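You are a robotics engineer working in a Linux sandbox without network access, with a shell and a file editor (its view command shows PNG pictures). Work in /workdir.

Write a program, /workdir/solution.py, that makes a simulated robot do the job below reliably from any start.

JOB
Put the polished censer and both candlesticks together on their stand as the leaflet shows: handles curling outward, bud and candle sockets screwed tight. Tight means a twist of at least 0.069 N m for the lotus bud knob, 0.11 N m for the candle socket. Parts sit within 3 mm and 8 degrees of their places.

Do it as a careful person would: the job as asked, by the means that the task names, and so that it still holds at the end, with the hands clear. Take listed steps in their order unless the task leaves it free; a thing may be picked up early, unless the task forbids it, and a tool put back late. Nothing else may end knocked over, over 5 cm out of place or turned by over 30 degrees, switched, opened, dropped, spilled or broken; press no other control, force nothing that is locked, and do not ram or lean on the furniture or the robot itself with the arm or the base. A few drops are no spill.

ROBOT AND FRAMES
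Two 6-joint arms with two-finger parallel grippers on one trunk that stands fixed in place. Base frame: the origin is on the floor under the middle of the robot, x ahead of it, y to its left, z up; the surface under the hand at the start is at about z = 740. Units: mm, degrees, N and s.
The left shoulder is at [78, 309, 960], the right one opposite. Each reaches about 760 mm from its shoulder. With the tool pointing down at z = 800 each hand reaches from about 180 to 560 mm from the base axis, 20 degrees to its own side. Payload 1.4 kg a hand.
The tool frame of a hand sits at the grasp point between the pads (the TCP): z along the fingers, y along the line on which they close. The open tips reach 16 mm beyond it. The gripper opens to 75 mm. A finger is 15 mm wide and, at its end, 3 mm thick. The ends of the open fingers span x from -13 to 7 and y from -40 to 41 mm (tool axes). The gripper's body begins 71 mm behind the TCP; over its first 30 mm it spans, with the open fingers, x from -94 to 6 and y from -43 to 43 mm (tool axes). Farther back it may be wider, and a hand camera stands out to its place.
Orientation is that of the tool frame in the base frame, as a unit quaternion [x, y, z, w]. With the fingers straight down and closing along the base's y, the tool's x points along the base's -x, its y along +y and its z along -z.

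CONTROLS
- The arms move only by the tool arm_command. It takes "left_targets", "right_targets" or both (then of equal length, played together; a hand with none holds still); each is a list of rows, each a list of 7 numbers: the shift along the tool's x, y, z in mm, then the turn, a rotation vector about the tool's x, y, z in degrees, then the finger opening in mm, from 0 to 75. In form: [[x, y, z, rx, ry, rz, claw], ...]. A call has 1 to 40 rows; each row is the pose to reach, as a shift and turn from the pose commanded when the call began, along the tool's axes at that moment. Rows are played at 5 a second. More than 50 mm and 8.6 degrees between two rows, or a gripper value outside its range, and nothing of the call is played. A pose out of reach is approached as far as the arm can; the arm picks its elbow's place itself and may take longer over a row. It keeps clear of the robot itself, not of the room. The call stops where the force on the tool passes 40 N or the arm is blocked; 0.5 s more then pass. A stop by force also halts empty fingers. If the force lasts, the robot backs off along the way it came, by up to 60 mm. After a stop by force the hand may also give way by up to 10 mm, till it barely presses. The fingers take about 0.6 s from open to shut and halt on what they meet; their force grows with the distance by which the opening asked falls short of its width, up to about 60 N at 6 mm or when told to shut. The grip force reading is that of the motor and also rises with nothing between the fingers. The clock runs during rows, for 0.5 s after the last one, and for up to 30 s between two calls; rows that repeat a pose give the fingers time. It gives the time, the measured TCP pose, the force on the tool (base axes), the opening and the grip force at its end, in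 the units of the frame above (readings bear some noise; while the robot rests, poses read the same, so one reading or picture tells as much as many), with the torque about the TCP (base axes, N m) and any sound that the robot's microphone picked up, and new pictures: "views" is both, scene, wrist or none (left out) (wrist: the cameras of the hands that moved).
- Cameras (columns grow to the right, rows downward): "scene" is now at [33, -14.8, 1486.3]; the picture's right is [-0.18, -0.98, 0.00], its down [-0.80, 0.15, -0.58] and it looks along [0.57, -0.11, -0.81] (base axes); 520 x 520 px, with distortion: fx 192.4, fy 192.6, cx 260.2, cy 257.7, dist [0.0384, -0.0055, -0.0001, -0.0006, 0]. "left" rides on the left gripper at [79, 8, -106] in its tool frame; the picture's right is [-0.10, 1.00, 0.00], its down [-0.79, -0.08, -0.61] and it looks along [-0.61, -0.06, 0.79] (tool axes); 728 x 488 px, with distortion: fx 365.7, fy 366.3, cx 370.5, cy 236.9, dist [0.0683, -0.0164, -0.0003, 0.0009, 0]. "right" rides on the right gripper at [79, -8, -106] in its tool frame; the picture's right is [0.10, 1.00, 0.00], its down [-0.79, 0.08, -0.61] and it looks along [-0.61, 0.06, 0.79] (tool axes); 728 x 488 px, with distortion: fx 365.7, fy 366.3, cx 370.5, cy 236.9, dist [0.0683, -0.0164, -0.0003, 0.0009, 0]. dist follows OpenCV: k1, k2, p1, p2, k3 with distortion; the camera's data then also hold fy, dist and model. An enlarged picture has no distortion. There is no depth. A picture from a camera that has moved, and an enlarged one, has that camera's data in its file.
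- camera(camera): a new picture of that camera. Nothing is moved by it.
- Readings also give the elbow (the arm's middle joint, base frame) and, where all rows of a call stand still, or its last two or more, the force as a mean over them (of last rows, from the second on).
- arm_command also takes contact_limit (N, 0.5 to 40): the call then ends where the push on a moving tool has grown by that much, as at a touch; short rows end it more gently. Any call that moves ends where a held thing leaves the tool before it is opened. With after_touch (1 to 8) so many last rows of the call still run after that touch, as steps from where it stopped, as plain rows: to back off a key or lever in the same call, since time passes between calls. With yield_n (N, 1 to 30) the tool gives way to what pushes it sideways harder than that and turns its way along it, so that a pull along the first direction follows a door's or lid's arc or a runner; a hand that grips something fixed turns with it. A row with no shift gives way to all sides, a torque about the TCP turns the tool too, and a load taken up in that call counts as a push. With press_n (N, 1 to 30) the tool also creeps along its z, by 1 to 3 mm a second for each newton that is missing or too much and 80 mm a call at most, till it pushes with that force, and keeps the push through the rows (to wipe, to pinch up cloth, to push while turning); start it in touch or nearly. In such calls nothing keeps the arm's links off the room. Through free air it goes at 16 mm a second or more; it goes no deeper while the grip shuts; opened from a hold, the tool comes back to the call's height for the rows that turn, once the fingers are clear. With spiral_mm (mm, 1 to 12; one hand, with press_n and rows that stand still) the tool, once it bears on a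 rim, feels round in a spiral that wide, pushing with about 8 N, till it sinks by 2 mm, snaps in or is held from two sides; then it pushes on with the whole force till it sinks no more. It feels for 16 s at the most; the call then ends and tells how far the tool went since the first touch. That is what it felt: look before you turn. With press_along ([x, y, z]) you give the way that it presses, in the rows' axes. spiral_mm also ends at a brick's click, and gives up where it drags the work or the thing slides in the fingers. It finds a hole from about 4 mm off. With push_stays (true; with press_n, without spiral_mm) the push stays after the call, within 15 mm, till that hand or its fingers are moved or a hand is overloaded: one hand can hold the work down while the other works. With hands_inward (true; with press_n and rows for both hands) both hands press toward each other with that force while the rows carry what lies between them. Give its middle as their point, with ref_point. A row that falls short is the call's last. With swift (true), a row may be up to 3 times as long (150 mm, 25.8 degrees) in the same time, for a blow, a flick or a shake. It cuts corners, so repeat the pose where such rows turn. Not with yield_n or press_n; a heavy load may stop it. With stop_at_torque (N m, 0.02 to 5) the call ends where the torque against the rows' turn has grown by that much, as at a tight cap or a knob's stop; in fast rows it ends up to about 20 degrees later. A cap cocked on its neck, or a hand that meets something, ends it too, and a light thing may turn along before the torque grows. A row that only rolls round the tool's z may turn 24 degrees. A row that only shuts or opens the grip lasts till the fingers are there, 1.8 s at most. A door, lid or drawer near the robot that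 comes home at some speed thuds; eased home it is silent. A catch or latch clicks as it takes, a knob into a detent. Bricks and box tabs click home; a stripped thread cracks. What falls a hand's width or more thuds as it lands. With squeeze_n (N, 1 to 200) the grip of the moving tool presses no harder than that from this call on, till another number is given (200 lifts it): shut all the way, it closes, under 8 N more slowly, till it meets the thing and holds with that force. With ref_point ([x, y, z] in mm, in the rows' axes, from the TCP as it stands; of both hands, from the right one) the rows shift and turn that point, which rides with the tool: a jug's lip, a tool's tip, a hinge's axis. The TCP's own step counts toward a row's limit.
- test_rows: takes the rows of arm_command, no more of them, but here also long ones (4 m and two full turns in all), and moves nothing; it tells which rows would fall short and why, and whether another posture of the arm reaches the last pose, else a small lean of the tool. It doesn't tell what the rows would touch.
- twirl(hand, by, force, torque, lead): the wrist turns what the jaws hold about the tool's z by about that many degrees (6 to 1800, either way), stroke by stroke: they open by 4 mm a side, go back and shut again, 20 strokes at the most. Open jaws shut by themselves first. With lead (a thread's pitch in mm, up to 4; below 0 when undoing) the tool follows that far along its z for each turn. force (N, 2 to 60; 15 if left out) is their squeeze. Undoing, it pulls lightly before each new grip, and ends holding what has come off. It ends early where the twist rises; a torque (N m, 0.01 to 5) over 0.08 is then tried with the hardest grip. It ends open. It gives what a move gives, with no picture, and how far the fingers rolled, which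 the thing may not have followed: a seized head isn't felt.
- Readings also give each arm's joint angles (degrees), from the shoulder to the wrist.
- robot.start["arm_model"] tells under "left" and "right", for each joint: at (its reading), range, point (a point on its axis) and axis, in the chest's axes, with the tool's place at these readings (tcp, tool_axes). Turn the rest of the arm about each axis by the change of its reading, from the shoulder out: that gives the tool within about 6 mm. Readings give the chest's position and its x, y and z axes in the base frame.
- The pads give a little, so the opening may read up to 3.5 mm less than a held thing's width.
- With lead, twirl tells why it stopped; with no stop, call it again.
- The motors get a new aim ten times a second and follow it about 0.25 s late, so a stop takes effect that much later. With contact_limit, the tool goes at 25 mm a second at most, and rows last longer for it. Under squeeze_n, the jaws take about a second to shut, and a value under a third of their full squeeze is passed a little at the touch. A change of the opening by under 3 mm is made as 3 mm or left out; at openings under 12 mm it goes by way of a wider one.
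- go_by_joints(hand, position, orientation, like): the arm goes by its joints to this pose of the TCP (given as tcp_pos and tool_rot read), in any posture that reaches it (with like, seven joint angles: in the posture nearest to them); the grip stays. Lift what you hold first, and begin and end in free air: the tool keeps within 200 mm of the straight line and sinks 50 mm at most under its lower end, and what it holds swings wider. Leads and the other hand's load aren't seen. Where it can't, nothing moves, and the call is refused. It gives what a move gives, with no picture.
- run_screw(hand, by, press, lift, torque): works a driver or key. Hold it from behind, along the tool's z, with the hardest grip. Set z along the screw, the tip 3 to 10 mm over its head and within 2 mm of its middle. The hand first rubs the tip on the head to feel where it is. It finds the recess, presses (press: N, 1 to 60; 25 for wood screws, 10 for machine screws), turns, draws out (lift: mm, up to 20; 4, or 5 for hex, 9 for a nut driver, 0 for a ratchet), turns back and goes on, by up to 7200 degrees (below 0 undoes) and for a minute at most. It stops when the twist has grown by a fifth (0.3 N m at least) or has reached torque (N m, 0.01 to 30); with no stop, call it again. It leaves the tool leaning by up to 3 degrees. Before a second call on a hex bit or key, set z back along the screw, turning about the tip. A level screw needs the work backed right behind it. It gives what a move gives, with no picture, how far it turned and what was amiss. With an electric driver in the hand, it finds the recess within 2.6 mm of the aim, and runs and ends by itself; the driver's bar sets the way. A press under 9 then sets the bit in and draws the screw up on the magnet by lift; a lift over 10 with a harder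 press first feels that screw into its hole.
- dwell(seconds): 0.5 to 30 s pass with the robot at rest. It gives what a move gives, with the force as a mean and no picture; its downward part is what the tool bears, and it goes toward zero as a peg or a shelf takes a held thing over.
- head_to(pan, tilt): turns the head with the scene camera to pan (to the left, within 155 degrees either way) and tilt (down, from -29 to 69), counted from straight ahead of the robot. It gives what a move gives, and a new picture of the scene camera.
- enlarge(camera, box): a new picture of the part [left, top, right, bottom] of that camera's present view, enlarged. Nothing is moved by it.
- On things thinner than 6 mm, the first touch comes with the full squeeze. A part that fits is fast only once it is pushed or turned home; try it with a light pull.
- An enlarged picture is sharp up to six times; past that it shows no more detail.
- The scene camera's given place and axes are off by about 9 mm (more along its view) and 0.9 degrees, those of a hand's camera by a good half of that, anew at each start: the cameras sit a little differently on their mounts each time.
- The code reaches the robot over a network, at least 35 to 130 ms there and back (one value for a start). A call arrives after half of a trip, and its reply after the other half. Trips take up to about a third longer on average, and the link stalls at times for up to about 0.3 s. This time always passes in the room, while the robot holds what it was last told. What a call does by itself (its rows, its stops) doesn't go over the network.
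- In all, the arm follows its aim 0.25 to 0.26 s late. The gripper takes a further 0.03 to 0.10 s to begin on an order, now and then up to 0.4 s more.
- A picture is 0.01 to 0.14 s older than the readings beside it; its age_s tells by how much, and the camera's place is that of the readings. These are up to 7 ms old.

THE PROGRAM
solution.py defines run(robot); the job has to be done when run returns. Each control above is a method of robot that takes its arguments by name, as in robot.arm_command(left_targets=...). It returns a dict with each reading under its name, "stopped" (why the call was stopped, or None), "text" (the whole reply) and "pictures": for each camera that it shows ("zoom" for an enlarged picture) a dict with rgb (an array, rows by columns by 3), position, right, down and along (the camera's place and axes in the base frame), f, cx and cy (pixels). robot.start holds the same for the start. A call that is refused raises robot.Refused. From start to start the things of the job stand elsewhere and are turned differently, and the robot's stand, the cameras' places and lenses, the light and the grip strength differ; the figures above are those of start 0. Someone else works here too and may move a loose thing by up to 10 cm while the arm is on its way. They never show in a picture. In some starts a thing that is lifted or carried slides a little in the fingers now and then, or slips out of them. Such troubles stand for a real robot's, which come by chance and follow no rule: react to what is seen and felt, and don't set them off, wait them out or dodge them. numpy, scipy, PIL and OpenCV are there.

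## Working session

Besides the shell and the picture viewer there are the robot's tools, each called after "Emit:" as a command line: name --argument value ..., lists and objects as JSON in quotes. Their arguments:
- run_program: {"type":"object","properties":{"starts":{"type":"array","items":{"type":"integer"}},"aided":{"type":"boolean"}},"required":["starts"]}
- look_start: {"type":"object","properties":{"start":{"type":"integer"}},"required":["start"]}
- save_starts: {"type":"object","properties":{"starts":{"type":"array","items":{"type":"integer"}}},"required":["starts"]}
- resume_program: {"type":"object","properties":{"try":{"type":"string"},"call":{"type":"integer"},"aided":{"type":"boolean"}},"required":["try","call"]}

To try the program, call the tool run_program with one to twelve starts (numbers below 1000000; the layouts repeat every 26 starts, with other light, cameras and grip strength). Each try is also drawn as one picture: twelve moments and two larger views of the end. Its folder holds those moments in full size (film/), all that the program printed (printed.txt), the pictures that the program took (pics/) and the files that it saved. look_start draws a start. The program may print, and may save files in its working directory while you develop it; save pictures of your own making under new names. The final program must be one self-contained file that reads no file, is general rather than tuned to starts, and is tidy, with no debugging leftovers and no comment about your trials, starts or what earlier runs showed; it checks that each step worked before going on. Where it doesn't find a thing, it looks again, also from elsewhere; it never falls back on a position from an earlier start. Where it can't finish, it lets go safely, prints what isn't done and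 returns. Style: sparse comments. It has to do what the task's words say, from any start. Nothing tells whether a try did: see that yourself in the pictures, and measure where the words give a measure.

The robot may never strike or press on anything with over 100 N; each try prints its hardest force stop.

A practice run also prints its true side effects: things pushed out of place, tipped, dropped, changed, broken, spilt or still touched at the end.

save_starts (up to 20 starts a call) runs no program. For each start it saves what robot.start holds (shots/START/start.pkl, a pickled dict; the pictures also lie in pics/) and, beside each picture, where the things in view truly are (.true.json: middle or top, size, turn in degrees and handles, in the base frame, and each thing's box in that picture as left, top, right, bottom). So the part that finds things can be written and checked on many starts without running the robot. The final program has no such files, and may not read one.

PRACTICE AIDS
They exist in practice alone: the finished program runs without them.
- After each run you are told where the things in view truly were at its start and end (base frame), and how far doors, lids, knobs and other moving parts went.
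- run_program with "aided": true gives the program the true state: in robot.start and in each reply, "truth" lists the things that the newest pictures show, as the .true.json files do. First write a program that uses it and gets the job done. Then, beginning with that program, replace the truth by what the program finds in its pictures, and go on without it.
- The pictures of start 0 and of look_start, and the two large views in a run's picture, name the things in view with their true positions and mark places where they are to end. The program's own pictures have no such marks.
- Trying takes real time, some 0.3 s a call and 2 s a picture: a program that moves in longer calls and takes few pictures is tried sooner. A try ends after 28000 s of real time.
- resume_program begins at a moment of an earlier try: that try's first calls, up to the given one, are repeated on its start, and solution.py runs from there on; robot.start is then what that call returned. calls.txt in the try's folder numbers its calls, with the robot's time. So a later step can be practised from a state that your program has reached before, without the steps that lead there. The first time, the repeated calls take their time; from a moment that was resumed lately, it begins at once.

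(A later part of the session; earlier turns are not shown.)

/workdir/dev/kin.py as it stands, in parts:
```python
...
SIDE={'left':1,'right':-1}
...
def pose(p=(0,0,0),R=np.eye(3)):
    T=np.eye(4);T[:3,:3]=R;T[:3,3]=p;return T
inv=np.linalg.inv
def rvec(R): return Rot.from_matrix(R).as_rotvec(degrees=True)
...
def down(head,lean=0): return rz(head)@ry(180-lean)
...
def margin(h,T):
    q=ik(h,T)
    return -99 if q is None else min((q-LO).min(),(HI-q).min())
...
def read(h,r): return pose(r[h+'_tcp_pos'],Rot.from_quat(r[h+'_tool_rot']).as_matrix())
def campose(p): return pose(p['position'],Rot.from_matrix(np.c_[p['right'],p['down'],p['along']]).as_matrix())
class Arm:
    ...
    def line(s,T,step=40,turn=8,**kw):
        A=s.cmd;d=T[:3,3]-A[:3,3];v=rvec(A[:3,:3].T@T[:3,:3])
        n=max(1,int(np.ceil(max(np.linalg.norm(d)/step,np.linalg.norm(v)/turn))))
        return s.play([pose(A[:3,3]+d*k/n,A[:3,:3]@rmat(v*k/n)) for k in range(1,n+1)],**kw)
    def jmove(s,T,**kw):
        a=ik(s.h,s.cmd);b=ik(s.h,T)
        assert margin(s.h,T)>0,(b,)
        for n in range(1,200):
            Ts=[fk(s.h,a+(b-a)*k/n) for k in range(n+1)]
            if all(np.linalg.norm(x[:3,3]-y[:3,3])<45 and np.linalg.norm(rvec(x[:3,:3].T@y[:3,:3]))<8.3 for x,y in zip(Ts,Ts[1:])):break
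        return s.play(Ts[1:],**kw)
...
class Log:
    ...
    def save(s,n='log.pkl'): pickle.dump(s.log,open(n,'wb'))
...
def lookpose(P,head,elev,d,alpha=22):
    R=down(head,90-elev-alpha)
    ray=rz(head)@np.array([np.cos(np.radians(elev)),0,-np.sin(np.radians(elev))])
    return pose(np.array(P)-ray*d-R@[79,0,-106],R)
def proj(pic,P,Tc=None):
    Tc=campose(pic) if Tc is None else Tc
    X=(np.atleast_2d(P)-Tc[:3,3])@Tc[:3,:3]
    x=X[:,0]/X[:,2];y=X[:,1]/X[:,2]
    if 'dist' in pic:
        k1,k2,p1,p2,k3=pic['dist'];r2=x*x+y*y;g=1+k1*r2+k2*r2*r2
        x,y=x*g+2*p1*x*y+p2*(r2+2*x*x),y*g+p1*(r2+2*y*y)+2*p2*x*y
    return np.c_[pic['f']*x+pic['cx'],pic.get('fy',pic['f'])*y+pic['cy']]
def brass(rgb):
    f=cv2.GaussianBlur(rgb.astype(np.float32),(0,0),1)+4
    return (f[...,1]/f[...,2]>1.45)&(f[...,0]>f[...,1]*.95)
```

```bash
cd /workdir
cat > dev/vis.py <<'EOF'
import numpy as np, cv2
from kin import *
def circle(r,z,x=0,y=0,n=48):
    a=np.arange(n)*2*np.pi/n
    return np.c_[x+r*np.cos(a),y+r*np.sin(a),np.full(n,z)]
def rect(x0,x1,y,z): return np.array([[x1,-y,z],[x1,y,z],[x0,y,z],[x0,-y,z]],float)
def lathe(pr,x=0,y=0,n=48): return np.array([circle(r,z,x,y,n) for r,z in pr])
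def slab(pr,x=0): return np.array([rect(x-a,x+a,b,z) for a,b,z in pr])
def unit(v): return v/(np.linalg.norm(v,axis=-1,keepdims=True)+1e-12)
class Shape:
    """Solid made of lofts (stacks of rings); a loft that runs downward is a hole."""
    def __init__(s,lofts,step=1.5,cell=.5,crease=24,solid=True):
        s.lofts=lofts;rows=[]
        for L in lofts:
            hole=L[-1,0,2]<L[0,0,2];nx=np.roll(L,-1,1)
            N=unit(np.cross(nx[:-1]-L[1:],nx[1:]-L[:-1]))
            up=np.zeros_like(N[:1])+[0,0,1]
            M=np.concatenate([up if hole else -up,N,up])
            rows+=[np.stack([L,nx,M[:-1],M[1:]],2).reshape(-1,4,3),np.stack([L[:-1],L[1:],N,np.roll(N,1,1)],2).reshape(-1,4,3)]
        E=np.concatenate(rows);ln=np.linalg.norm(E[:,1]-E[:,0],axis=1)
        n=np.maximum(1,np.round(ln/step+.0137)).astype(int);i=np.repeat(np.arange(len(E)),n)
        t=(np.arange(len(i))-np.repeat(np.cumsum(n)-n,n)+.5)/n[i]
        s.P=E[i,0]+(E[i,1]-E[i,0])*t[:,None];s.t=unit(E[i,1]-E[i,0]);s.a=E[i,2];s.b=E[i,3];s.len=(ln/n)[i]
        s.sharp=(s.a*s.b).sum(1)<np.cos(np.radians(crease))
        allp=np.concatenate([L.reshape(-1,3) for L in lofts]);s.lo=allp.min(0);s.hi=allp.max(0)
        s.mid=(s.lo+s.hi)/2;s.rad=np.linalg.norm(allp-s.mid,axis=1).max();s.cell=cell;s.org=s.lo-2*cell
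        if solid:
            nx,ny,nz=np.ceil((s.hi-s.lo)/cell).astype(int)+5
            G=np.zeros((nz,ny,nx),np.uint8)
            for L in lofts:
                hole=L[-1,0,2]<L[0,0,2];L=L[::-1] if hole else L;z=L[:,0,2];m=(-1 if hole else .8)*cell
                for k in range(nz):
                    h=s.org[2]+k*cell
                    if z[0]+m<=h<=z[-1]-m:
                        u=np.interp(h,z,np.arange(len(z)));j=min(int(u),len(z)-2)
                        ring=L[j]+(L[j+1]-L[j])*(u-j)
                        cv2.fillPoly(G[k],[np.round((ring[:,:2]-s.org[:2])/cell*16).astype(np.int32)],int(not hole),shift=4)
            s.G=np.array([cv2.erode(g,np.ones((3,3))) for g in G],bool)
    def inside(s,X):
        I=np.clip(((X-s.org)/s.cell+.5).astype(np.int32),0,np.array(s.G.shape[::-1])-1)
        return s.G[I[...,2],I[...,1],I[...,0]]
    def hides(s,T,X,eye):
        X=(X-T[:3,3])@T[:3,:3];D=(eye-T[:3,3])@T[:3,:3]-X;far=np.linalg.norm(D,axis=1);D=D/far[:,None]+1e-9
        a,b=(s.lo-X)/D,(s.hi-X)/D
        t0=np.maximum(np.minimum(a,b).max(1),1.2);t1=np.minimum(np.maximum(a,b).min(1),far)
        k=np.flatnonzero(t1>t0);out=np.zeros(len(X),bool)
        if len(k):
            t=t0[k,None]+(t1-t0)[k,None]*np.linspace(0,1,48)**1.3
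            out[k]=s.inside(X[k,None]+D[k,None]*t[...,None]).any(1)
        return out
    def outline(s,eye):
        v=eye-s.P;fa=(s.a*v).sum(1)>0;fb=(s.b*v).sum(1)>0
        k=np.flatnonzero((fa!=fb)|(fa&s.sharp))
        return k,(fa!=fb)[k]
class View:
    def __init__(s,pic):
        rgb=pic['rgb'];s.f,s.c=pic['f'],np.array([pic['cx'],pic['cy']])
        if 'dist' in pic:
            K=np.array([[s.f,0,s.c[0]],[0,pic['fy'],s.c[1]],[0,0,1]]);K2=K.copy();K2[1,1]=s.f
            rgb=cv2.undistort(rgb,K,np.array(pic['dist']),None,K2)
        s.rgb=rgb;s.T=campose(pic);s.size=np.array(rgb.shape[1::-1]);s.levels={}
    def level(s,blur):
        if blur not in s.levels: s.levels[blur]=np.log(cv2.GaussianBlur(s.rgb.astype(np.float32),(0,0),blur)+25)
        return s.levels[blur]
    def px(s,Xc): return s.f*Xc[...,:2]/np.maximum(Xc[...,2:],1)+s.c
def apply(T,X): return X@T[:3,:3].T+T[:3,3]
def nudge(T,d,about):
    R=Rot.from_rotvec(d[3:]).as_matrix()
    return pose(about+R@(T[:3,3]-about)+d[:3],R@T[:3,:3])
class Body:
    def __init__(s,shape,T,sig=None): s.shape=shape;s.T=T.copy();s.sig=sig
def samples(view,Tc,b,others,most=500):
    sh=b.shape;eye=Tc[:3,3];k,sil=sh.outline((eye-b.T[:3,3])@b.T[:3,:3])
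    X=apply(b.T,sh.P[k]);Xc=(X-eye)@Tc[:3,:3];u=view.px(Xc)
    ok=(Xc[:,2]>20)&(u>4).all(1)&(u<view.size-5).all(1)
    k,sil,X=k[ok],sil[ok],X[ok]
    if len(k)>2*most:
        j=np.linspace(0,len(k)-1,2*most).astype(int);k,sil,X=k[j],sil[j],X[j]
    for o in others:
        ok=~o.shape.hides(o.T,X,eye);k,sil,X=k[ok],sil[ok],X[ok]
    Xc=(X-eye)@Tc[:3,:3];u=view.px(Xc);t=view.px(Xc+.1*sh.t[k]@b.T[:3,:3].T@Tc[:3,:3])-u
    ok=np.linalg.norm(t,axis=1)*Xc[:,2]/view.f>.025
    t=unit(t);n=np.c_[t[:,1],-t[:,0]]
    out=view.px(Xc+.1*(sh.a[k]+sh.b[k])@b.T[:3,:3].T@Tc[:3,:3])-u
    n*=np.where((out*n).sum(1)<0,-1,1)[:,None]
    return k[ok],sil[ok],X[ok],Xc[ok],u[ok],n[ok]
def edges(view,u,n,reach):
    step=max(1,round(reach/16));im=view.level(.8*step)
    d=np.arange(-np.ceil(reach/step)-2,np.ceil(reach/step)+3)*step
    t=np.c_[-n[:,1],n[:,0]]*1.5*step;prof=[]
    for a in(-1,0,1):
        m=((u+a*t)[:,None]+n[:,None]*d[:,None]).astype(np.float32)
        prof.append(cv2.remap(im,m[...,0],m[...,1],cv2.INTER_LINEAR,borderMode=cv2.BORDER_REPLICATE))
    p=sum(prof)/3;g=np.linalg.norm(p[:,2:]-p[:,:-2],axis=2);side=np.linalg.norm(prof[2]-prof[0],axis=2)[:,2:-2]
    a,b,c=g[:,:-2],g[:,1:-1],g[:,2:]
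    off=d[2:-2]+step*.5*(a-c)/np.minimum(a-2*b+c,-1e-9)*((b>a)&(b>=c))
    b2=np.maximum(b-.7*side,0)
    w=((b>a)&(b>=c))*b2**2/(b2**2+.06**2)*(b>.025)
    return off,w
def jac(view,Tc,X,Xc,n,about):
    g=np.c_[n,-(n*Xc[:,:2]).sum(1)/Xc[:,2]]*(view.f/Xc[:,2:])@Tc[:3,:3].T
    return np.c_[g,np.cross(X-about,g)]
def fit1(view,Tc,b,others=(),reach=(40,16,6,3),sig=(20,20,20,8,8,8)):
    T0=b.T.copy();c0=apply(T0,b.shape.mid);W=np.diag(1/np.r_[sig[:3],np.radians(sig[3:])]**2)
    for R in reach:
        k,sil,X,Xc,u,n=samples(view,Tc,b,[b,*others]);c=apply(b.T,b.shape.mid)
        if len(k)<10: return 0
        off,w=edges(view,u,n,R);J=jac(view,Tc,X,Xc,n,c);d=np.zeros(6)
        d0=np.r_[c-c0,np.radians(rvec(b.T[:3,:3]@T0[:3,:3].T))]
        for s in np.geomspace(R/2,max(R/6,.6),8):
            r=off-(J@d)[:,None];p=w*np.exp(-.5*(r/s)**2);p/=p.sum(1,keepdims=True)+.15
            wt=p.sum(1);H=(J.T*wt)@J/s**2/10
            d=d+np.linalg.solve(H+W,J.T@(p*r).sum(1)/s**2/10-W@(d0+d))
        b.T=nudge(b.T,d,c)
    r=off-(J@d)[:,None]
    return (w*np.exp(-.5*(r/1.)**2)).max(1).mean()
def draw(view,Tc,bodies,scale=1,others=()):
    im=cv2.resize(view.rgb,None,fx=scale,fy=scale,interpolation=cv2.INTER_CUBIC)
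    for b in bodies:
        k,sil,X,Xc,u,n=samples(view,Tc,b,[*bodies,*others],3000)
        for p,s in zip(u,sil): cv2.circle(im,tuple(int(v) for v in np.round(((p+.5)*scale-.5)*16)),12,(255,0,255) if s else (0,255,255),-1,cv2.LINE_AA,4)
    return im
def tile(ims,out,cols=3,scale=1):
    from PIL import Image
    ims=[cv2.resize(i,None,fx=scale,fy=scale,interpolation=cv2.INTER_AREA) for i in ims]
    h=max(i.shape[0] for i in ims);w=max(i.shape[1] for i in ims);M=np.zeros((h*((len(ims)+cols-1)//cols),w*cols,3),np.uint8)
    for k,i in enumerate(ims): M[k//cols*h:k//cols*h+i.shape[0],k%cols*w:k%cols*w+i.shape[1]]=i
    Image.fromarray(M).save(out)
def silhouette(view,Tc,b,k=1):
    m=np.zeros((view.size[1]//k,view.size[0]//k),np.uint8);M=inv(Tc)@b.T
    for L in b.shape.lofts:
        if L[-1,0,2]>L[0,0,2]:
            u=np.round(((view.px(apply(M,L))+.5)/k-.5)*16).astype(np.int32)
            for j in range(len(L)-1): cv2.fillConvexPoly(m,cv2.convexHull(u[j:j+2].reshape(-1,2)),1,shift=4)
    return m
EOF
cat > solution.py <<'EOF'
import sys; sys.path.insert(0,'/workdir/dev')
from kin import *
from PIL import Image
def run(robot):
    truth=robot.start['truth']
    robot=Log(robot)
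    arms={h:Arm(robot,h) for h in SIDE}
    home={h:pose([250,480*SIDE[h],1000],down(40*SIDE[h],10)) for h in SIDE}
    for h in SIDE: arms[h].jmove(home[h])
    last=None;cnt={}
    for t in sorted(truth,key=lambda t:t['centre'][1]):
        name=t['name'].split()[-1];P=np.array(t['centre']);cnt[name]=cnt.get(name,0)+1
        if name in('block',) or (cnt[name]>1 and name!='handle'): continue
        h='left' if P[1]>0 else 'right';A=arms[h]
        if last and last!=h: arms[last].jmove(home[last])
        last=h
        rad=np.degrees(np.arctan2(P[1]-300*SIDE[h],P[0]-60))
        views=[(rad+a,e) for a,e in [(-85,30),(-50,60),(-40,25),(0,75),(0,30),(40,25),(50,50),(85,30)]]
        if name=='handle': views=[(rad+a,e) for a,e in [(-85,25),(-60,60),(60,60),(85,25)]]
        for i,(hd,e) in enumerate(views):
            T=lookpose(P,hd,e,{'foot':270,'stand':290,'bowl':230}.get(name,200))
            if margin(h,T)<2 or T[2,3]<835: print('skip',name,round(hd),e);continue
            up=T.copy();up[2,3]=max(910,up[2,3])
            if margin(h,up)<0: up=T
            A.jmove(up);A.line(T)
            robot.tag=(name,h,t)
            pic=robot.camera(camera=h)['pictures'][h]
            uv=proj(pic,P)[0]
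            n,lab,st,ce=cv2.connectedComponentsWithStats(cv2.morphologyEx(brass(pic['rgb']).astype(np.uint8),cv2.MORPH_CLOSE,np.ones((5,5))))
            c=[k for k in range(1,n) if st[k,4]>150]
            if c:
                k=min(c,key=lambda k:np.linalg.norm(ce[k]-uv));x,y,w,hh=st[k,:4];uv=np.array([x+w/2,y+hh/2])
                s=max(w/1.5,hh)*1.25+10
                if name=='foot': s=200;uv[1]+=45
                if name=='stand': s=300;uv=proj(pic,P)[0]
                s=max(s,81)
                box=[max(0,uv[0]-s*.75),max(0,uv[1]-s/2),min(728,uv[0]+s*.75),min(488,uv[1]+s/2)]
                z=robot.enlarge(camera=h,box=[int(b) for b in box])['pictures']['zoom']
            A.line(up)
    robot.save()
EOF
```

```text
(no output)
```

Emit:
run_program --starts '[4]' --aided true

```text
start 4: the program ran to its end; ended at 139 s after 153 calls; force stops 0; side effects: none; picture: runs/013_start4/film.png
truly, at the start (base frame, mm): altar stand middle [409.0, -18.0, 752.0], turned -85.0 degrees; censer plinth middle [554.0, 59.0, 751.0], turned 103.0 degrees; censer bowl middle [372.0, -338.0, 774.0], turned -150.0 degrees; censer lid middle [288.0, -206.0, 758.0], turned 157.0 degrees; censer handle middle [458.0, 314.0, 779.0], turned -9.0 degrees; candlestick foot middle [294.0, 109.0, 794.0], turned -144.0 degrees; candlestick stem middle [348.0, 268.0, 767.0], turned 9.0 degrees; wax dish middle [321.0, 438.0, 746.0], turned -137.0 degrees; censer handle middle [449.0, 258.0, 779.0], turned -9.0 degrees; candlestick foot middle [597.0, -324.0, 794.0], turned -175.0 degrees; candlestick stem middle [326.0, -486.0, 767.0], turned 161.0 degrees; wax dish middle [580.0, -154.0, 746.0], turned -119.0 degrees; lotus bud knob middle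 [373.0, -209.0, 750.0], turned 148.0 degrees; candle socket middle [331.0, 206.0, 751.0], turned -51.0 degrees; candle socket middle [492.0, -338.0, 751.0], turned -161.0 degrees; handle block middle [444.0, 287.0, 751.0], turned -99.0 degrees
truly, at the end (base frame, mm): altar stand middle [409.0, -18.0, 752.0], turned -85.0 degrees; censer plinth middle [554.0, 59.0, 751.0], turned 103.0 degrees; censer bowl middle [372.0, -338.0, 774.0], turned -150.0 degrees; censer lid middle [288.0, -206.0, 758.0], turned 157.0 degrees; censer handle middle [458.0, 314.0, 779.0], turned -9.0 degrees; candlestick foot middle [294.0, 109.0, 794.0], turned -144.0 degrees; candlestick stem middle [348.0, 268.0, 767.0], turned 9.0 degrees; wax dish middle [321.0, 438.0, 746.0], turned -137.0 degrees; censer handle middle [449.0, 258.0, 779.0], turned -9.0 degrees; candlestick foot middle [597.0, -324.0, 794.0], turned -175.0 degrees; candlestick stem middle [326.0, -486.0, 767.0], turned 161.0 degrees; wax dish middle [580.0, -154.0, 746.0], turned -119.0 degrees; lotus bud knob middle [373.0, -209.0, 750.0], turned 148.0 degrees; candle socket middle [331.0, 206.0, 751.0], turned -51.0 degrees; candle socket middle [492.0, -338.0, 751.0], turned -161.0 degrees; handle block middle [444.0, 287.0, 751.0], turned -99.0 degrees
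skip stem -120 30
skip stem -75 25
skip stem -35 30
skip stem 5 25
skip stem 50 30
skip socket -90 30
skip socket -55 60
skip socket -45 25
skip socket -5 75
skip socket -5 30
skip socket 35 25
skip socket 45 50
skip socket 80 30
skip foot -88 30
skip foot -53 60
skip foot -3 75
skip foot 82 30
skip knob -69 30
skip knob -34 60
skip knob -24 25
skip knob 16 75
skip knob 16 30
skip knob 56 25
skip knob 66 50
skip knob 101 30
skip lid -63 30
skip lid -18 25
skip lid 22 30
skip lid 62 25
skip lid 72 50
skip lid 107 30
skip dish -69 30
skip dish -34 60
skip dish -24 25
skip dish 16 75
skip dish 16 30
skip dish 56 25
skip dish 66 50
skip dish 101 30
skip stand -46 30
skip stand 39 75
skip stand 124 30
skip plinth -111 30
skip plinth -76 60
skip plinth -66 25
skip plinth -26 75
skip plinth -26 30
skip plinth 14 25
skip plinth 24 50
skip plinth 59 30
```

```bash
cd /workdir; cat > dev/models.py <<'EOF'
from vis import *
import json,os
G=dict(
 lid=dict(r0=22.5,z1=1.5,r1=24,z2=6,z3=15,r4=21,z4=22.5,r5=12,z5=26.2,z6=27.5,rs=2.5,zs=36,rt=1.5),
 plinth=dict(c=1,z1=11.5,z2=12,c2=.5,a=33,b=23,hx=22,hy=14,hr=5.5),
 bowl=dict(lx=22,ly=14,rl0=3,zl1=2,rl1=4.5,zl2=10,rl3=6.5,zl3=18,r0=15,z0=17,r1=28,z1=24,r2=36,z2=35,z3=43,r4=33,z4=51,r5=27,z5=59,r6=27,ri=24.5,ey=7,ez0=30,ez1=48,s0=43,s1=51,sy=3.5,ex=56),
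 foot=dict(c=1,z1=14,r2=16,z2=22,r3=9,z3=31,r4=11,z4=35,rr=3,zr=107.5,rt=1.5),
 stem=dict(r0=11,z1=4.5,r2=6.5,z2=9,r3=7,z3=13,r4=12,z4=22,z5=33,r6=7.5,z6=43,r7=6.5,z7=46,r8=11,z8=51,ri=4.5,rb=3.5),
 dish=dict(r0=20,z1=3.5,ri=26,zi=5.5,rf=19,zf=3,rh=10,zh=10,rb=3.6),
 knob=dict(r0=8.5,r1=10,z1=5,r2=10,z2=15,r3=5,z3=25,r4=.7,z4=30.5,ri=3.8,rb=2.8),
 socket=dict(r0=9,r1=11,z1=6,r2=11,z2=26,r3=12,ri=4.3,rb=3.2,rm=8.5),
 handle=dict(tx=3.5,ty=2.5,a0=-8,b0=8,a1=-5,b1=6,z1=37,a2=4,z2=52,a3=16,z3=57,cx=18.5,cz=51.5,cr=5.5,y=3,yd=3.5),
 stand=dict(a=155,b=48,ra=37,rb=27,d=6,cx=112,cr=27,h=25),
)
if os.path.exists('/workdir/dev/geom.json'):
    for k,v in json.load(open('/workdir/dev/geom.json')).items(): G[k].update({a:b for a,b in v.items() if a in G[k]})
class D:
    def __init__(s,d): s.__dict__.update(d)
def lofts(name,g=None):
    p=D(g or G[name]);four=[(a,b) for a in(-1,1) for b in(-1,1)]
    if name=='lid': return [lathe([(p.r0,0),(p.r1,p.z1),(p.r1,p.z2+.5)]),lathe([(28,p.z2),(28,p.z3),(p.r4,p.z4),(p.r5,p.z5),(p.rs,p.z6)]),lathe([(p.rs,p.z6-.3),(p.rs,p.zs),(p.rt,37)],n=24)]
    if name=='plinth': return [slab([(36-p.c,26-p.c,0),(36,26,p.c),(36,26,p.z1),(36-p.c2,26-p.c2,p.z2)]),slab([(p.a,p.b,p.z2),(p.a,p.b,22)])]+[lathe([(p.hr,22),(p.hr,15)],a*p.hx,b*p.hy,24) for a,b in four]
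    if name=='bowl': return [lathe([(p.r0,p.z0),(p.r1,p.z1),(p.r2,p.z2),(p.r2,p.z3),(p.r4,p.z4),(p.r5,p.z5),(p.r6,69)])]+[lathe([(p.rl0,0),(p.rl1,p.zl1),(p.rl1,p.zl2),(p.rl3,p.zl3),(p.rl3,24)],a*p.lx,b*p.ly,24) for a,b in four]+[slab([((p.ex-33)/2,p.ey,p.ez0),((p.ex-33)/2,p.ey,p.ez1)],a*(p.ex+33)/2) for a in(-1,1)]+[lathe([(p.ri,69),(p.ri,30)])]+[slab([((p.s1-p.s0)/2,p.sy,p.ez1),((p.s1-p.s0)/2,p.sy,p.ez1-13)],a*(p.s0+p.s1)/2) for a in(-1,1)]
    if name=='foot': return [lathe([(26-p.c,0),(26,p.c),(26,p.z1),(p.r2,p.z2),(p.r3,p.z3),(p.r4,p.z4)]),lathe([(p.rr,p.z4),(p.rr,p.zr),(p.rt,109)],n=24)]
    if name=='stem': return [lathe([(p.r0,0),(p.r0,p.z1),(p.r2,p.z2),(p.r3,p.z3),(p.r4,p.z4),(p.r4,p.z5),(p.r6,p.z6),(p.r7,p.z7),(p.r8,p.z8),(p.r8,55)],n=32),lathe([(p.ri,55),(p.rb,54),(p.rb,0)],n=24)]
    if name=='dish': return [lathe([(p.r0,0),(28,p.z1),(28,13)]),lathe([(p.ri,13),(p.ri,p.zi),(p.rf,p.zf)]),lathe([(p.rh,p.zf),(p.rh,p.zh)],n=32),lathe([(p.rb,p.zh),(p.rb,0)],n=24)]
    if name=='knob': return [lathe([(p.r0,0),(p.r1,p.z1),(p.r2,p.z2),(p.r3,p.z3),(p.r4,p.z4)],n=32),lathe([(p.rb,11),(p.rb,1),(p.ri,0)],n=24)]
    if name=='socket': return [lathe([(p.r0,0),(p.r1,p.z1),(p.r2,p.z2),(p.r3,30)],n=32),lathe([(p.rm,30),(p.rm,15)],n=32),lathe([(p.rb,11),(p.rb,1),(p.ri,0)],n=24)]
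    if name=='handle':
        a=np.radians(np.linspace(-80,80,9))
        b=lambda z:p.b1+(p.cx-p.b1)*(z-p.z1)/(p.cz-p.z1)*.9
        return [slab([(p.tx-.8,p.ty-.8,0),(p.tx,p.ty,1.5),(p.tx,p.ty,12)]),np.array([rect(p.a0,p.b0,p.y,12),rect(p.a1,p.b1,p.y,p.z1),rect(p.a2,b(p.z2),p.y,p.z2),rect(p.a3,p.cx,p.y,p.z3)]),np.array([rect(p.cx-p.cr*np.cos(t),p.cx+p.cr*np.cos(t),p.yd,p.cz+p.cr*np.sin(t)) for t in a])]
    if name=='stand': return [slab([(p.a,p.b,0),(p.a,p.b,p.h)]),slab([(p.ra,p.rb,p.h),(p.ra,p.rb,p.h-p.d)])]+[lathe([(p.cr,p.h),(p.cr,p.h-p.d)],a*p.cx,0) for a in(-1,1)]
def shape(name,g=None,**k): return Shape(lofts(name,g),step={'stand':3,'knob':.8,'socket':.8,'handle':.8}.get(name,1.2),cell=1 if name=='stand' else .5,**k)
def truepose(name,t,flip=0):
    c=np.array(t['centre'],float)
    if t['tilt']>45:
        R=rz(t['yaw']+flip)@ry(t['tilt']);return pose(c-R@[0,0,15],R)
    R=rz(t['yaw'])
    if name=='handle': return pose(np.r_[c[:2],750]-R@[8,0,0],R)
    return pose([c[0],c[1],740],R)
EOF
cat > dev/survey_fit.py <<'EOF'
import sys,pickle,itertools
from models import *
def load(runs):
    out=[]
    for r in runs:
        for n,k,rep in pickle.load(open(f'/workdir/runs/{r}/log.pkl','rb')):
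            if n=='camera': full=list(rep['pictures'].values())[0]
            if n=='enlarge': out.append(dict(name=k['tag'][0],h=k['tag'][1],t=k['tag'][2],zoom=rep['pictures']['zoom'],full=full,run=r))
    return out
if __name__=='__main__':
    D_=load(sys.argv[1:]);S={n:shape(n) for n in G};res=[]
    for d in D_:
        v=View(d['zoom']);n=d['name'];best=None
        m=cv2.morphologyEx(brass(v.rgb).astype(np.uint8),cv2.MORPH_CLOSE,np.ones((9,9))).astype(np.float32)
        if n=='stand':
            f=cv2.GaussianBlur(v.rgb.astype(np.float32),(0,0),1)+4;m=((f[...,0]>f[...,2]*1.1)&(f[...,0]>f[...,1]*1.2)).astype(np.float32)
        m=cv2.resize(m,None,fx=.25,fy=.25,interpolation=cv2.INTER_AREA)*2-1
        for flip in([0,90,180,270] if d['t']['tilt']>45 else [0]):
            b=Body(S[n],truepose(n,d['t'],flip));c=apply(b.T,b.shape.mid);Tc=v.T.copy()
            ray=unit(Tc[:3,:3]@np.r_[(v.size/2-v.c)/v.f,1]);dv=unit(c-Tc[:3,3])
            Tc[:3,:3]=Rot.from_rotvec(np.cross(ray,dv)).as_matrix()@Tc[:3,:3]
            s=silhouette(v,Tc,b,4).astype(np.float32);P=40
            sc=cv2.matchTemplate(cv2.copyMakeBorder(m[:s.shape[0],:s.shape[1]],P,P,P,P,cv2.BORDER_CONSTANT,value=0),s,cv2.TM_CCORR)
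            y,x=np.unravel_index(sc.argmax(),sc.shape);sh=np.array([x-P,y-P])*4
            ray=unit(Tc[:3,:3]@np.r_[(v.size/2+sh-v.c)/v.f,1])
            Tc[:3,:3]=Rot.from_rotvec(np.cross(ray,dv)).as_matrix()@Tc[:3,:3]
            for re in[(40,20,10,5),(16,10,5)]:
                bb=Body(S[n],b.T);q=fit1(v,Tc,bb,reach=re,sig=(8,8,8,3,3,3))
                if best is None or q>best[0]: best=(q,inv(Tc)@bb.T,flip)
        d['X']=best[1];d['q']=best[0];res.append(d);print(n,d['run'],round(best[0],2),best[2],end=' | ')
    pickle.dump(res,open('/workdir/dev/views.pkl','wb'))
EOF
cd dev; time python3 survey_fit.py 007_start2 013_start4; cat > show.py <<'EOF'
import sys,pickle
from models import *
V=pickle.load(open('/workdir/dev/views.pkl','rb'))
ims=[]
for n in sys.argv[2:]:
    n,_,ix=n.partition(':');S=shape(n);L=[d for d in V if d['name']==n]
    if ix: L=[L[int(i)] for i in ix.split(',')]
    for d in L:
        im=draw(View(d['zoom']),np.eye(4),[Body(S,d['X'])])[::-1,::-1].copy()
        cv2.putText(im,f"{[id(x) for x in V if x['name']==n].index(id(d))} {d['q']:.2f}",(10,30),0,1,(255,255,0),2);ims.append(im)
sc=float(sys.argv[1]);tile(ims,'/workdir/v/a.png',int(2.4/sc),sc)
EOF
python3 show.py .6 bowl lid foot
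```

```text
bowl 007_start2 0.24 0 | bowl 007_start2 0.08 0 | socket 007_start2 0.5 0 | stem 007_start2 0.49 0 | stem 007_start2 0.52 0 | stem 007_start2 0.69 0 | foot 007_start2 0.52 0 | foot 007_start2 0.58 0 | dish 007_start2 0.66 0 | dish 007_start2 0.63 0 | knob 007_start2 0.66 180 | knob 007_start2 0.48 180 | plinth 007_start2 0.55 0 | foot 007_start2 0.58 0 | stem 007_start2 0.48 0 | socket 007_start2 0.57 180 | socket 007_start2 0.75 180 | lid 007_start2 0.54 0 | lid 007_start2 0.57 0 | handle 007_start2 0.62 0 | handle 007_start2 0.29 0 | handle 007_start2 0.28 0 | handle 007_start2 0.63 0 | handle 007_start2 0.22 0 | handle 007_start2 0.28 0 | dish 007_start2 0.69 0 | dish 007_start2 0.64 0 | stem 013_start4 0.49 0 | stem 013_start4 0.53 0 | stem 013_start4 0.5 0 | bowl 013_start4 0.37 0 | bowl 013_start4 0.37 0 | bowl 013_start4 0.35 0 | bowl 013_start4 0.48 0 | bowl 013_start4 0.4 0 | bowl 013_start4 0.25 0 | bowl 013_start4 0.42 0 | bowl 013_start4 0.37 0 | foot 013_start4 0.47 0 | foot 013_start4 0.51 0 | foot 013_start4 0.5 0 | foot 013_start4 0.58 0 | lid 013_start4 0.24 0 | lid 013_start4 0.6 0 | stand 013_start4 0.55 0 | stand 013_start4 0.35 0 | stand 013_start4 0.32 0 | stand 013_start4 0.27 0 | stand 013_start4 0.25 0 | handle 013_start4 0.23 0 | handle 013_start4 0.34 0 | handle 013_start4 0.31 0 | handle 013_start4 0.32 0 | handle 013_start4 0.3 0 | handle 013_start4 0.29 0 | handle 013_start4 0.32 0 | handle 013_start4 0.23 0 | 
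real	0m4.126s
user	0m3.692s
sys	0m0.543s
```

View /workdir/v/a.png

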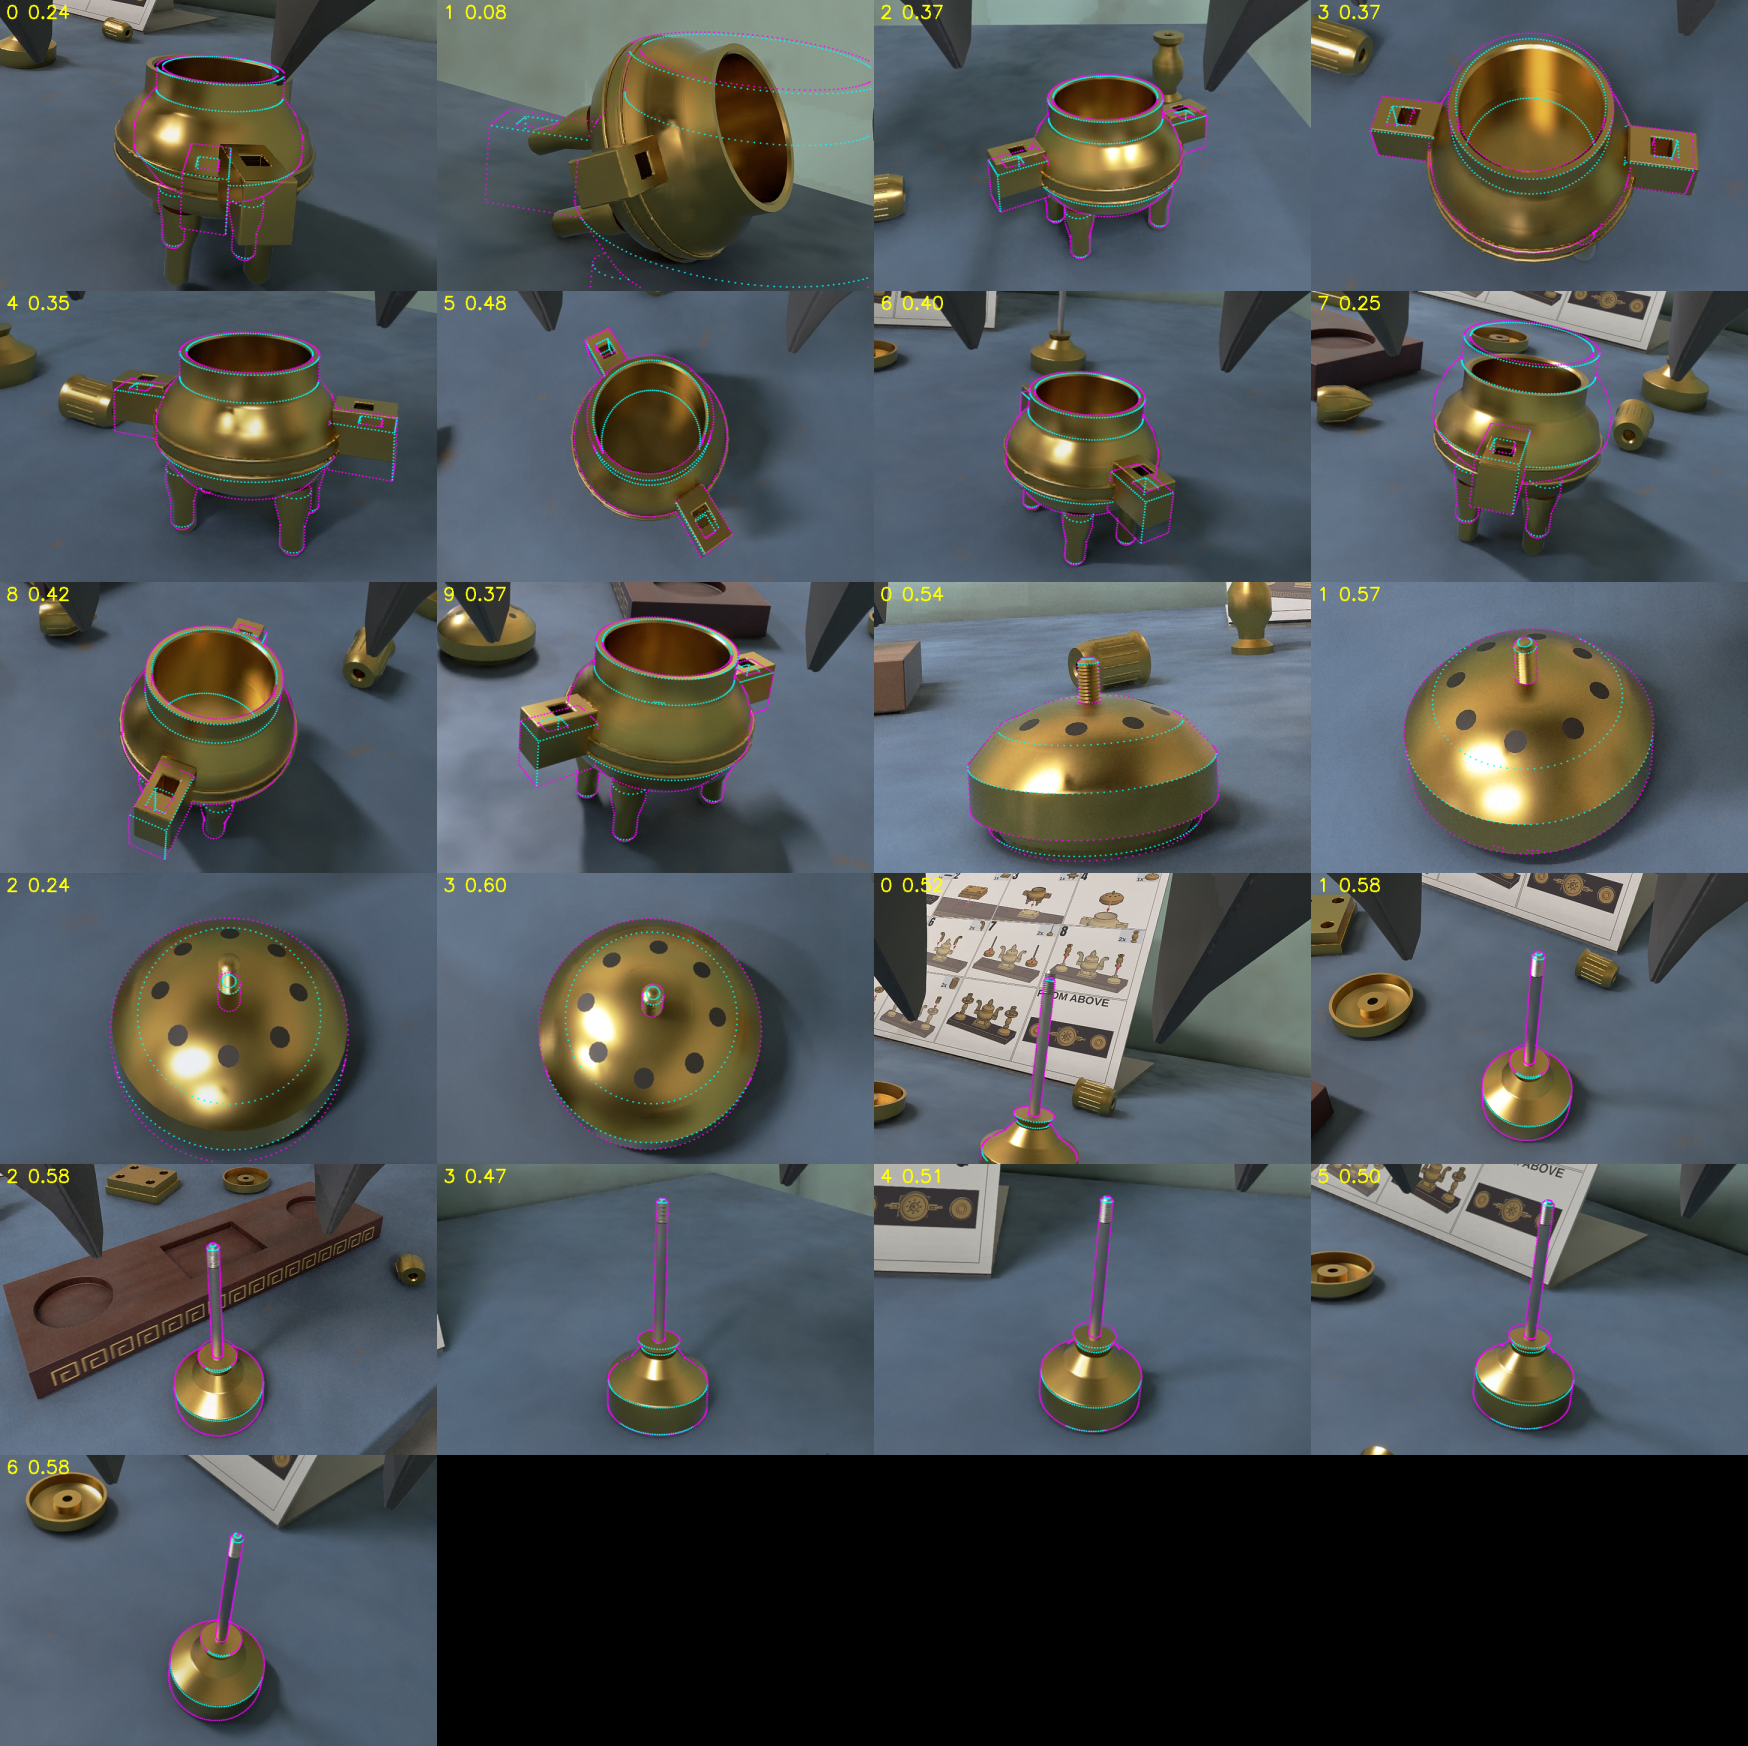

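```bash
cd /workdir; sed -i "s/if margin(h,T)<2 or T\[2,3\]<835: print('skip',name,round(hd),e);continue/if margin(h,T)<2 or T[2,3]<790: continue/; s/if name in('block',) or (cnt\[name\]>1 and name!='handle'): continue/if name in('block','bowl','foot','stand') or (cnt[name]>1 and name not in('handle','socket')): continue/; s/(0,30),(40,25)/(0,15),(40,25)/" solution.py
cd dev; python3 - <<'EOF'
import re
s=open('vis.py').read()
s=s.replace("crease=24,solid=True):","crease=24,solid=True,counts=None):").replace("n=np.maximum(1,np.round(ln/step+.0137)).astype(int);i=","n=s.n=np.maximum(1,np.round(ln/step+.0137)).astype(int) if counts is None else counts;i=")
open('vis.py','w').write(s)
EOF
cat > ba.py <<'EOF'
import sys,pickle,json
from models import *
V=pickle.load(open('views.pkl','rb'))
FIX={'stand':['a'],'bowl':['ex'],'knob':['z4'],'handle':['tx','ty']}
def ba(name,skip=(),sched=(24,16,12,8,6,4,3,3)):
    L=[d for i,d in enumerate(d for d in V if d['name']==name) if i not in skip];g=G[name];keys=[k for k in g if k not in FIX.get(name,[])];K=len(keys);g0=dict(g)
    views=[View(d['zoom']) for d in L];I=np.eye(4)
    for R in sched:
        S=shape(name);dP=np.stack([(shape(name,{**g,k:g[k]+.01},solid=False,counts=S.n).P-S.P)/.01 for k in keys],2)
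        dat=[]
        for d,v in zip(L,views):
            b=Body(S,d['X']);k,sil,X,Xc,u,n=samples(v,I,b,[b],1000);c=apply(b.T,S.mid)
            off,w=edges(v,u,n,R);J=jac(v,I,X,Xc,n,c);Jp=np.einsum('ni,nik->nk',J[:,:3]@b.T[:3,:3],dP[k]);dat.append((off,w,J,Jp,c))
        N=K+6*len(L);x=np.zeros(N);W=np.r_[np.full(K,1/1.5**2),np.tile([.01,.01,.01,100,100,100],len(L))];x0=np.r_[[g[k]-g0[k] for k in keys],np.zeros(N-K)]
        for s in np.geomspace(R/2,max(R/6,.6),8):
            H=np.diag(W);B=-W*(x+x0)
            for i,(off,w,J,Jp,c) in enumerate(dat):
                ix=np.r_[:K,K+6*i:K+6*i+6];A=np.c_[Jp,J]
                r=off-(A@x[ix])[:,None];p=w*np.exp(-.5*(r/s)**2);p/=p.sum(1,keepdims=True)+.15
                H[np.ix_(ix,ix)]+=(A.T*p.sum(1))@A/s**2/5;B[ix]+=A.T@(p*r).sum(1)/s**2/5
            x+=np.linalg.solve(H,B)
        for j,k in enumerate(keys): g[k]=round(float(g[k]+x[j]),3)
        for i,d in enumerate(L): d['X']=nudge(d['X'],x[K+6*i:K+6*i+6],dat[i][4])
    sd=np.sqrt(np.diag(inv(H)))
    S=shape(name)
    for d,v in zip(L,views):
        b=Body(S,d['X']);d['q']=fit1(v,I,b,reach=(3,));d['X']=b.T
    print(name,' '.join(f"{k}={g[k]:.2f}"+('?' if sd[j]>.15 else '') for j,k in enumerate(keys)),'\n  q',[round(float(d['q']),2) for d in L])
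for a in sys.argv[1:]:
    n,_,sk=a.partition(':');qs=[d['q'] for d in V if d['name']==n]
    ba(n,[int(i) for i in sk.split(',')] if sk else [i for i,q in enumerate(qs) if q<.6*max(qs)])
json.dump(G,open('geom.json','w'));pickle.dump(V,open('views.pkl','wb'))
EOF
sed -i 's/ez0=30,ez1=48/ez0=35,ez1=51/' models.py
```

```text
(no output)
```

Emit:
run_program --starts '[15]' --aided true

```text
start 15: the program ran to its end; ended at 264 s after 275 calls; force stops 0; side effects: none; picture: runs/014_start15/film.png
truly, at the start (base frame, mm): altar stand middle [468.0, 29.0, 752.0], turned -51.0 degrees; censer plinth middle [238.0, 53.0, 751.0], turned -43.0 degrees; censer bowl middle [402.0, -275.0, 774.0], turned -176.0 degrees; censer lid middle [269.0, -102.0, 758.0], turned 139.0 degrees; censer handle middle [410.0, 312.0, 779.0], turned 22.0 degrees; candlestick foot middle [569.0, 280.0, 794.0], turned 111.0 degrees; candlestick stem middle [277.0, 273.0, 767.0], turned 100.0 degrees; wax dish middle [276.0, 189.0, 746.0], turned -39.0 degrees; censer handle middle [431.0, 260.0, 779.0], turned 22.0 degrees; candlestick foot middle [427.0, -180.0, 794.0], turned 114.0 degrees; candlestick stem middle [455.0, -433.0, 767.0], turned 75.0 degrees; wax dish middle [241.0, -215.0, 746.0], turned -170.0 degrees; lotus bud knob middle [262.0, -323.0, 750.0], turned -102.0 degrees; candle socket middle [398.0, 453.0, 751.0], turned -9.0 degrees; candle socket middle [293.0, -394.0, 751.0], turned 63.0 degrees; handle block middle [412.0, 282.0, 751.0], turned -68.0 degrees
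truly, at the end (base frame, mm): altar stand middle [468.0, 29.0, 752.0], turned -51.0 degrees; censer plinth middle [238.0, 53.0, 751.0], turned -43.0 degrees; censer bowl middle [402.0, -275.0, 774.0], turned -176.0 degrees; censer lid middle [269.0, -102.0, 758.0], turned 139.0 degrees; censer handle middle [410.0, 312.0, 779.0], turned 22.0 degrees; candlestick foot middle [569.0, 280.0, 794.0], turned 111.0 degrees; candlestick stem middle [277.0, 273.0, 767.0], turned 100.0 degrees; wax dish middle [276.0, 189.0, 746.0], turned -39.0 degrees; censer handle middle [431.0, 260.0, 779.0], turned 22.0 degrees; candlestick foot middle [427.0, -180.0, 794.0], turned 114.0 degrees; candlestick stem middle [455.0, -433.0, 767.0], turned 75.0 degrees; wax dish middle [241.0, -215.0, 746.0], turned -170.0 degrees; lotus bud knob middle [262.0, -323.0, 750.0], turned -102.0 degrees; candle socket middle [398.0, 453.0, 751.0], turned -9.0 degrees; candle socket middle [293.0, -394.0, 751.0], turned 63.0 degrees; handle block middle [412.0, 282.0, 751.0], turned -68.0 degrees
```

```bash
cd /workdir/dev; for i in 1 2; do python3 survey_fit.py 007_start2 013_start4 014_start15 >/dev/null; python3 ba.py lid plinth bowl foot stem dish knob socket handle stand > ba.out; done; cat ba.out; python3 show.py .6 plinth:0,1,2 handle:1,2,7,8,9 bowl:0,2,3,4 knob:1,2,3,4
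```

```text
lid r0=19.55? z1=2.08 r1=24.84 z2=6.71 z3=15.73 r4=22.93 z4=22.08 r5=10.15? z5=27.82? z6=28.42 rs=2.50 zs=36.95 rt=2.54 
  q [0.61, 0.61, 0.63, 0.54, 0.57, 0.61, 0.56, 0.59, 0.6]
plinth c=0.85 z1=11.32 z2=11.39 c2=-0.05 a=33.13 b=24.20 hx=21.11 hy=14.02 hr=5.19 
  q [0.69, 0.74, 0.69, 0.68, 0.74]
bowl lx=21.15 ly=14.02 rl0=1.54? zl1=1.69 rl1=3.87 zl2=10.93? rl3=6.93 zl3=21.34? r0=14.50? z0=17.73? r1=30.76 z1=27.77 r2=36.43 z2=37.87 z3=44.42? r4=34.24 z4=51.65 r5=28.66? z5=57.59? r6=23.92 ri=23.92 ey=6.90 ez0=37.11 ez1=53.68 s0=40.75 s1=47.64 sy=6.93 
  q [0.59, 0.57, 0.57, 0.58, 0.61, 0.61, 0.58, 0.6]
foot c=0.77? z1=15.02 r2=15.01 z2=21.32 r3=8.99 z3=28.53 r4=11.05 z4=33.38 rr=2.98 zr=107.52 rt=2.00 
  q [0.8, 0.8, 0.76, 0.75, 0.77, 0.75, 0.77]
stem r0=11.49 z1=3.89 r2=6.97 z2=8.00 r3=7.48 z3=13.07 r4=11.98 z4=20.96 z5=32.90 r6=7.41 z6=42.32? r7=6.89 z7=47.01 r8=11.45 z8=50.99 ri=3.63 rb=3.60 
  q [0.74, 0.68, 0.78, 0.74, 0.58, 0.64, 0.66, 0.73, 0.64, 0.67, 0.71, 0.73, 0.68, 0.74]
dish r0=22.08 z1=3.98 ri=25.90 zi=4.08 rf=19.00? zf=3.08 rh=10.05 zh=10.01 rb=3.59 
  q [0.83, 0.78, 0.87, 0.78, 0.72, 0.68, 0.8, 0.75]
knob r0=8.55 r1=9.94 z1=3.65 r2=9.94 z2=14.23 r3=5.82 z3=23.77 r4=0.10 ri=3.80 rb=2.82 
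  q [0.79, 0.61, 0.73, 0.69, 0.74]
socket r0=9.00 r1=11.04 z1=5.08 r2=11.05 z2=27.54 r3=12.52 ri=4.40 rb=3.34 rm=7.90 
  q [0.68, 0.66, 0.69, 0.6, 0.61, 0.71, 0.77, 0.68, 0.65, 0.66, 0.69, 0.61, 0.68, 0.67, 0.65, 0.66]
handle a0=-7.56? b0=7.57? a1=-5.61? b1=5.28? z1=37.28? a2=3.17? z2=55.08? a3=16.94? z3=57.21? cx=17.25? cz=50.71? cr=6.34 y=2.92 yd=2.97 
  q [0.7, 0.69, 0.6, 0.56]
stand b=47.72 ra=36.56 rb=26.53 d=5.76? cx=115.08 cr=26.70 h=22.94? 
  q [0.9]
```

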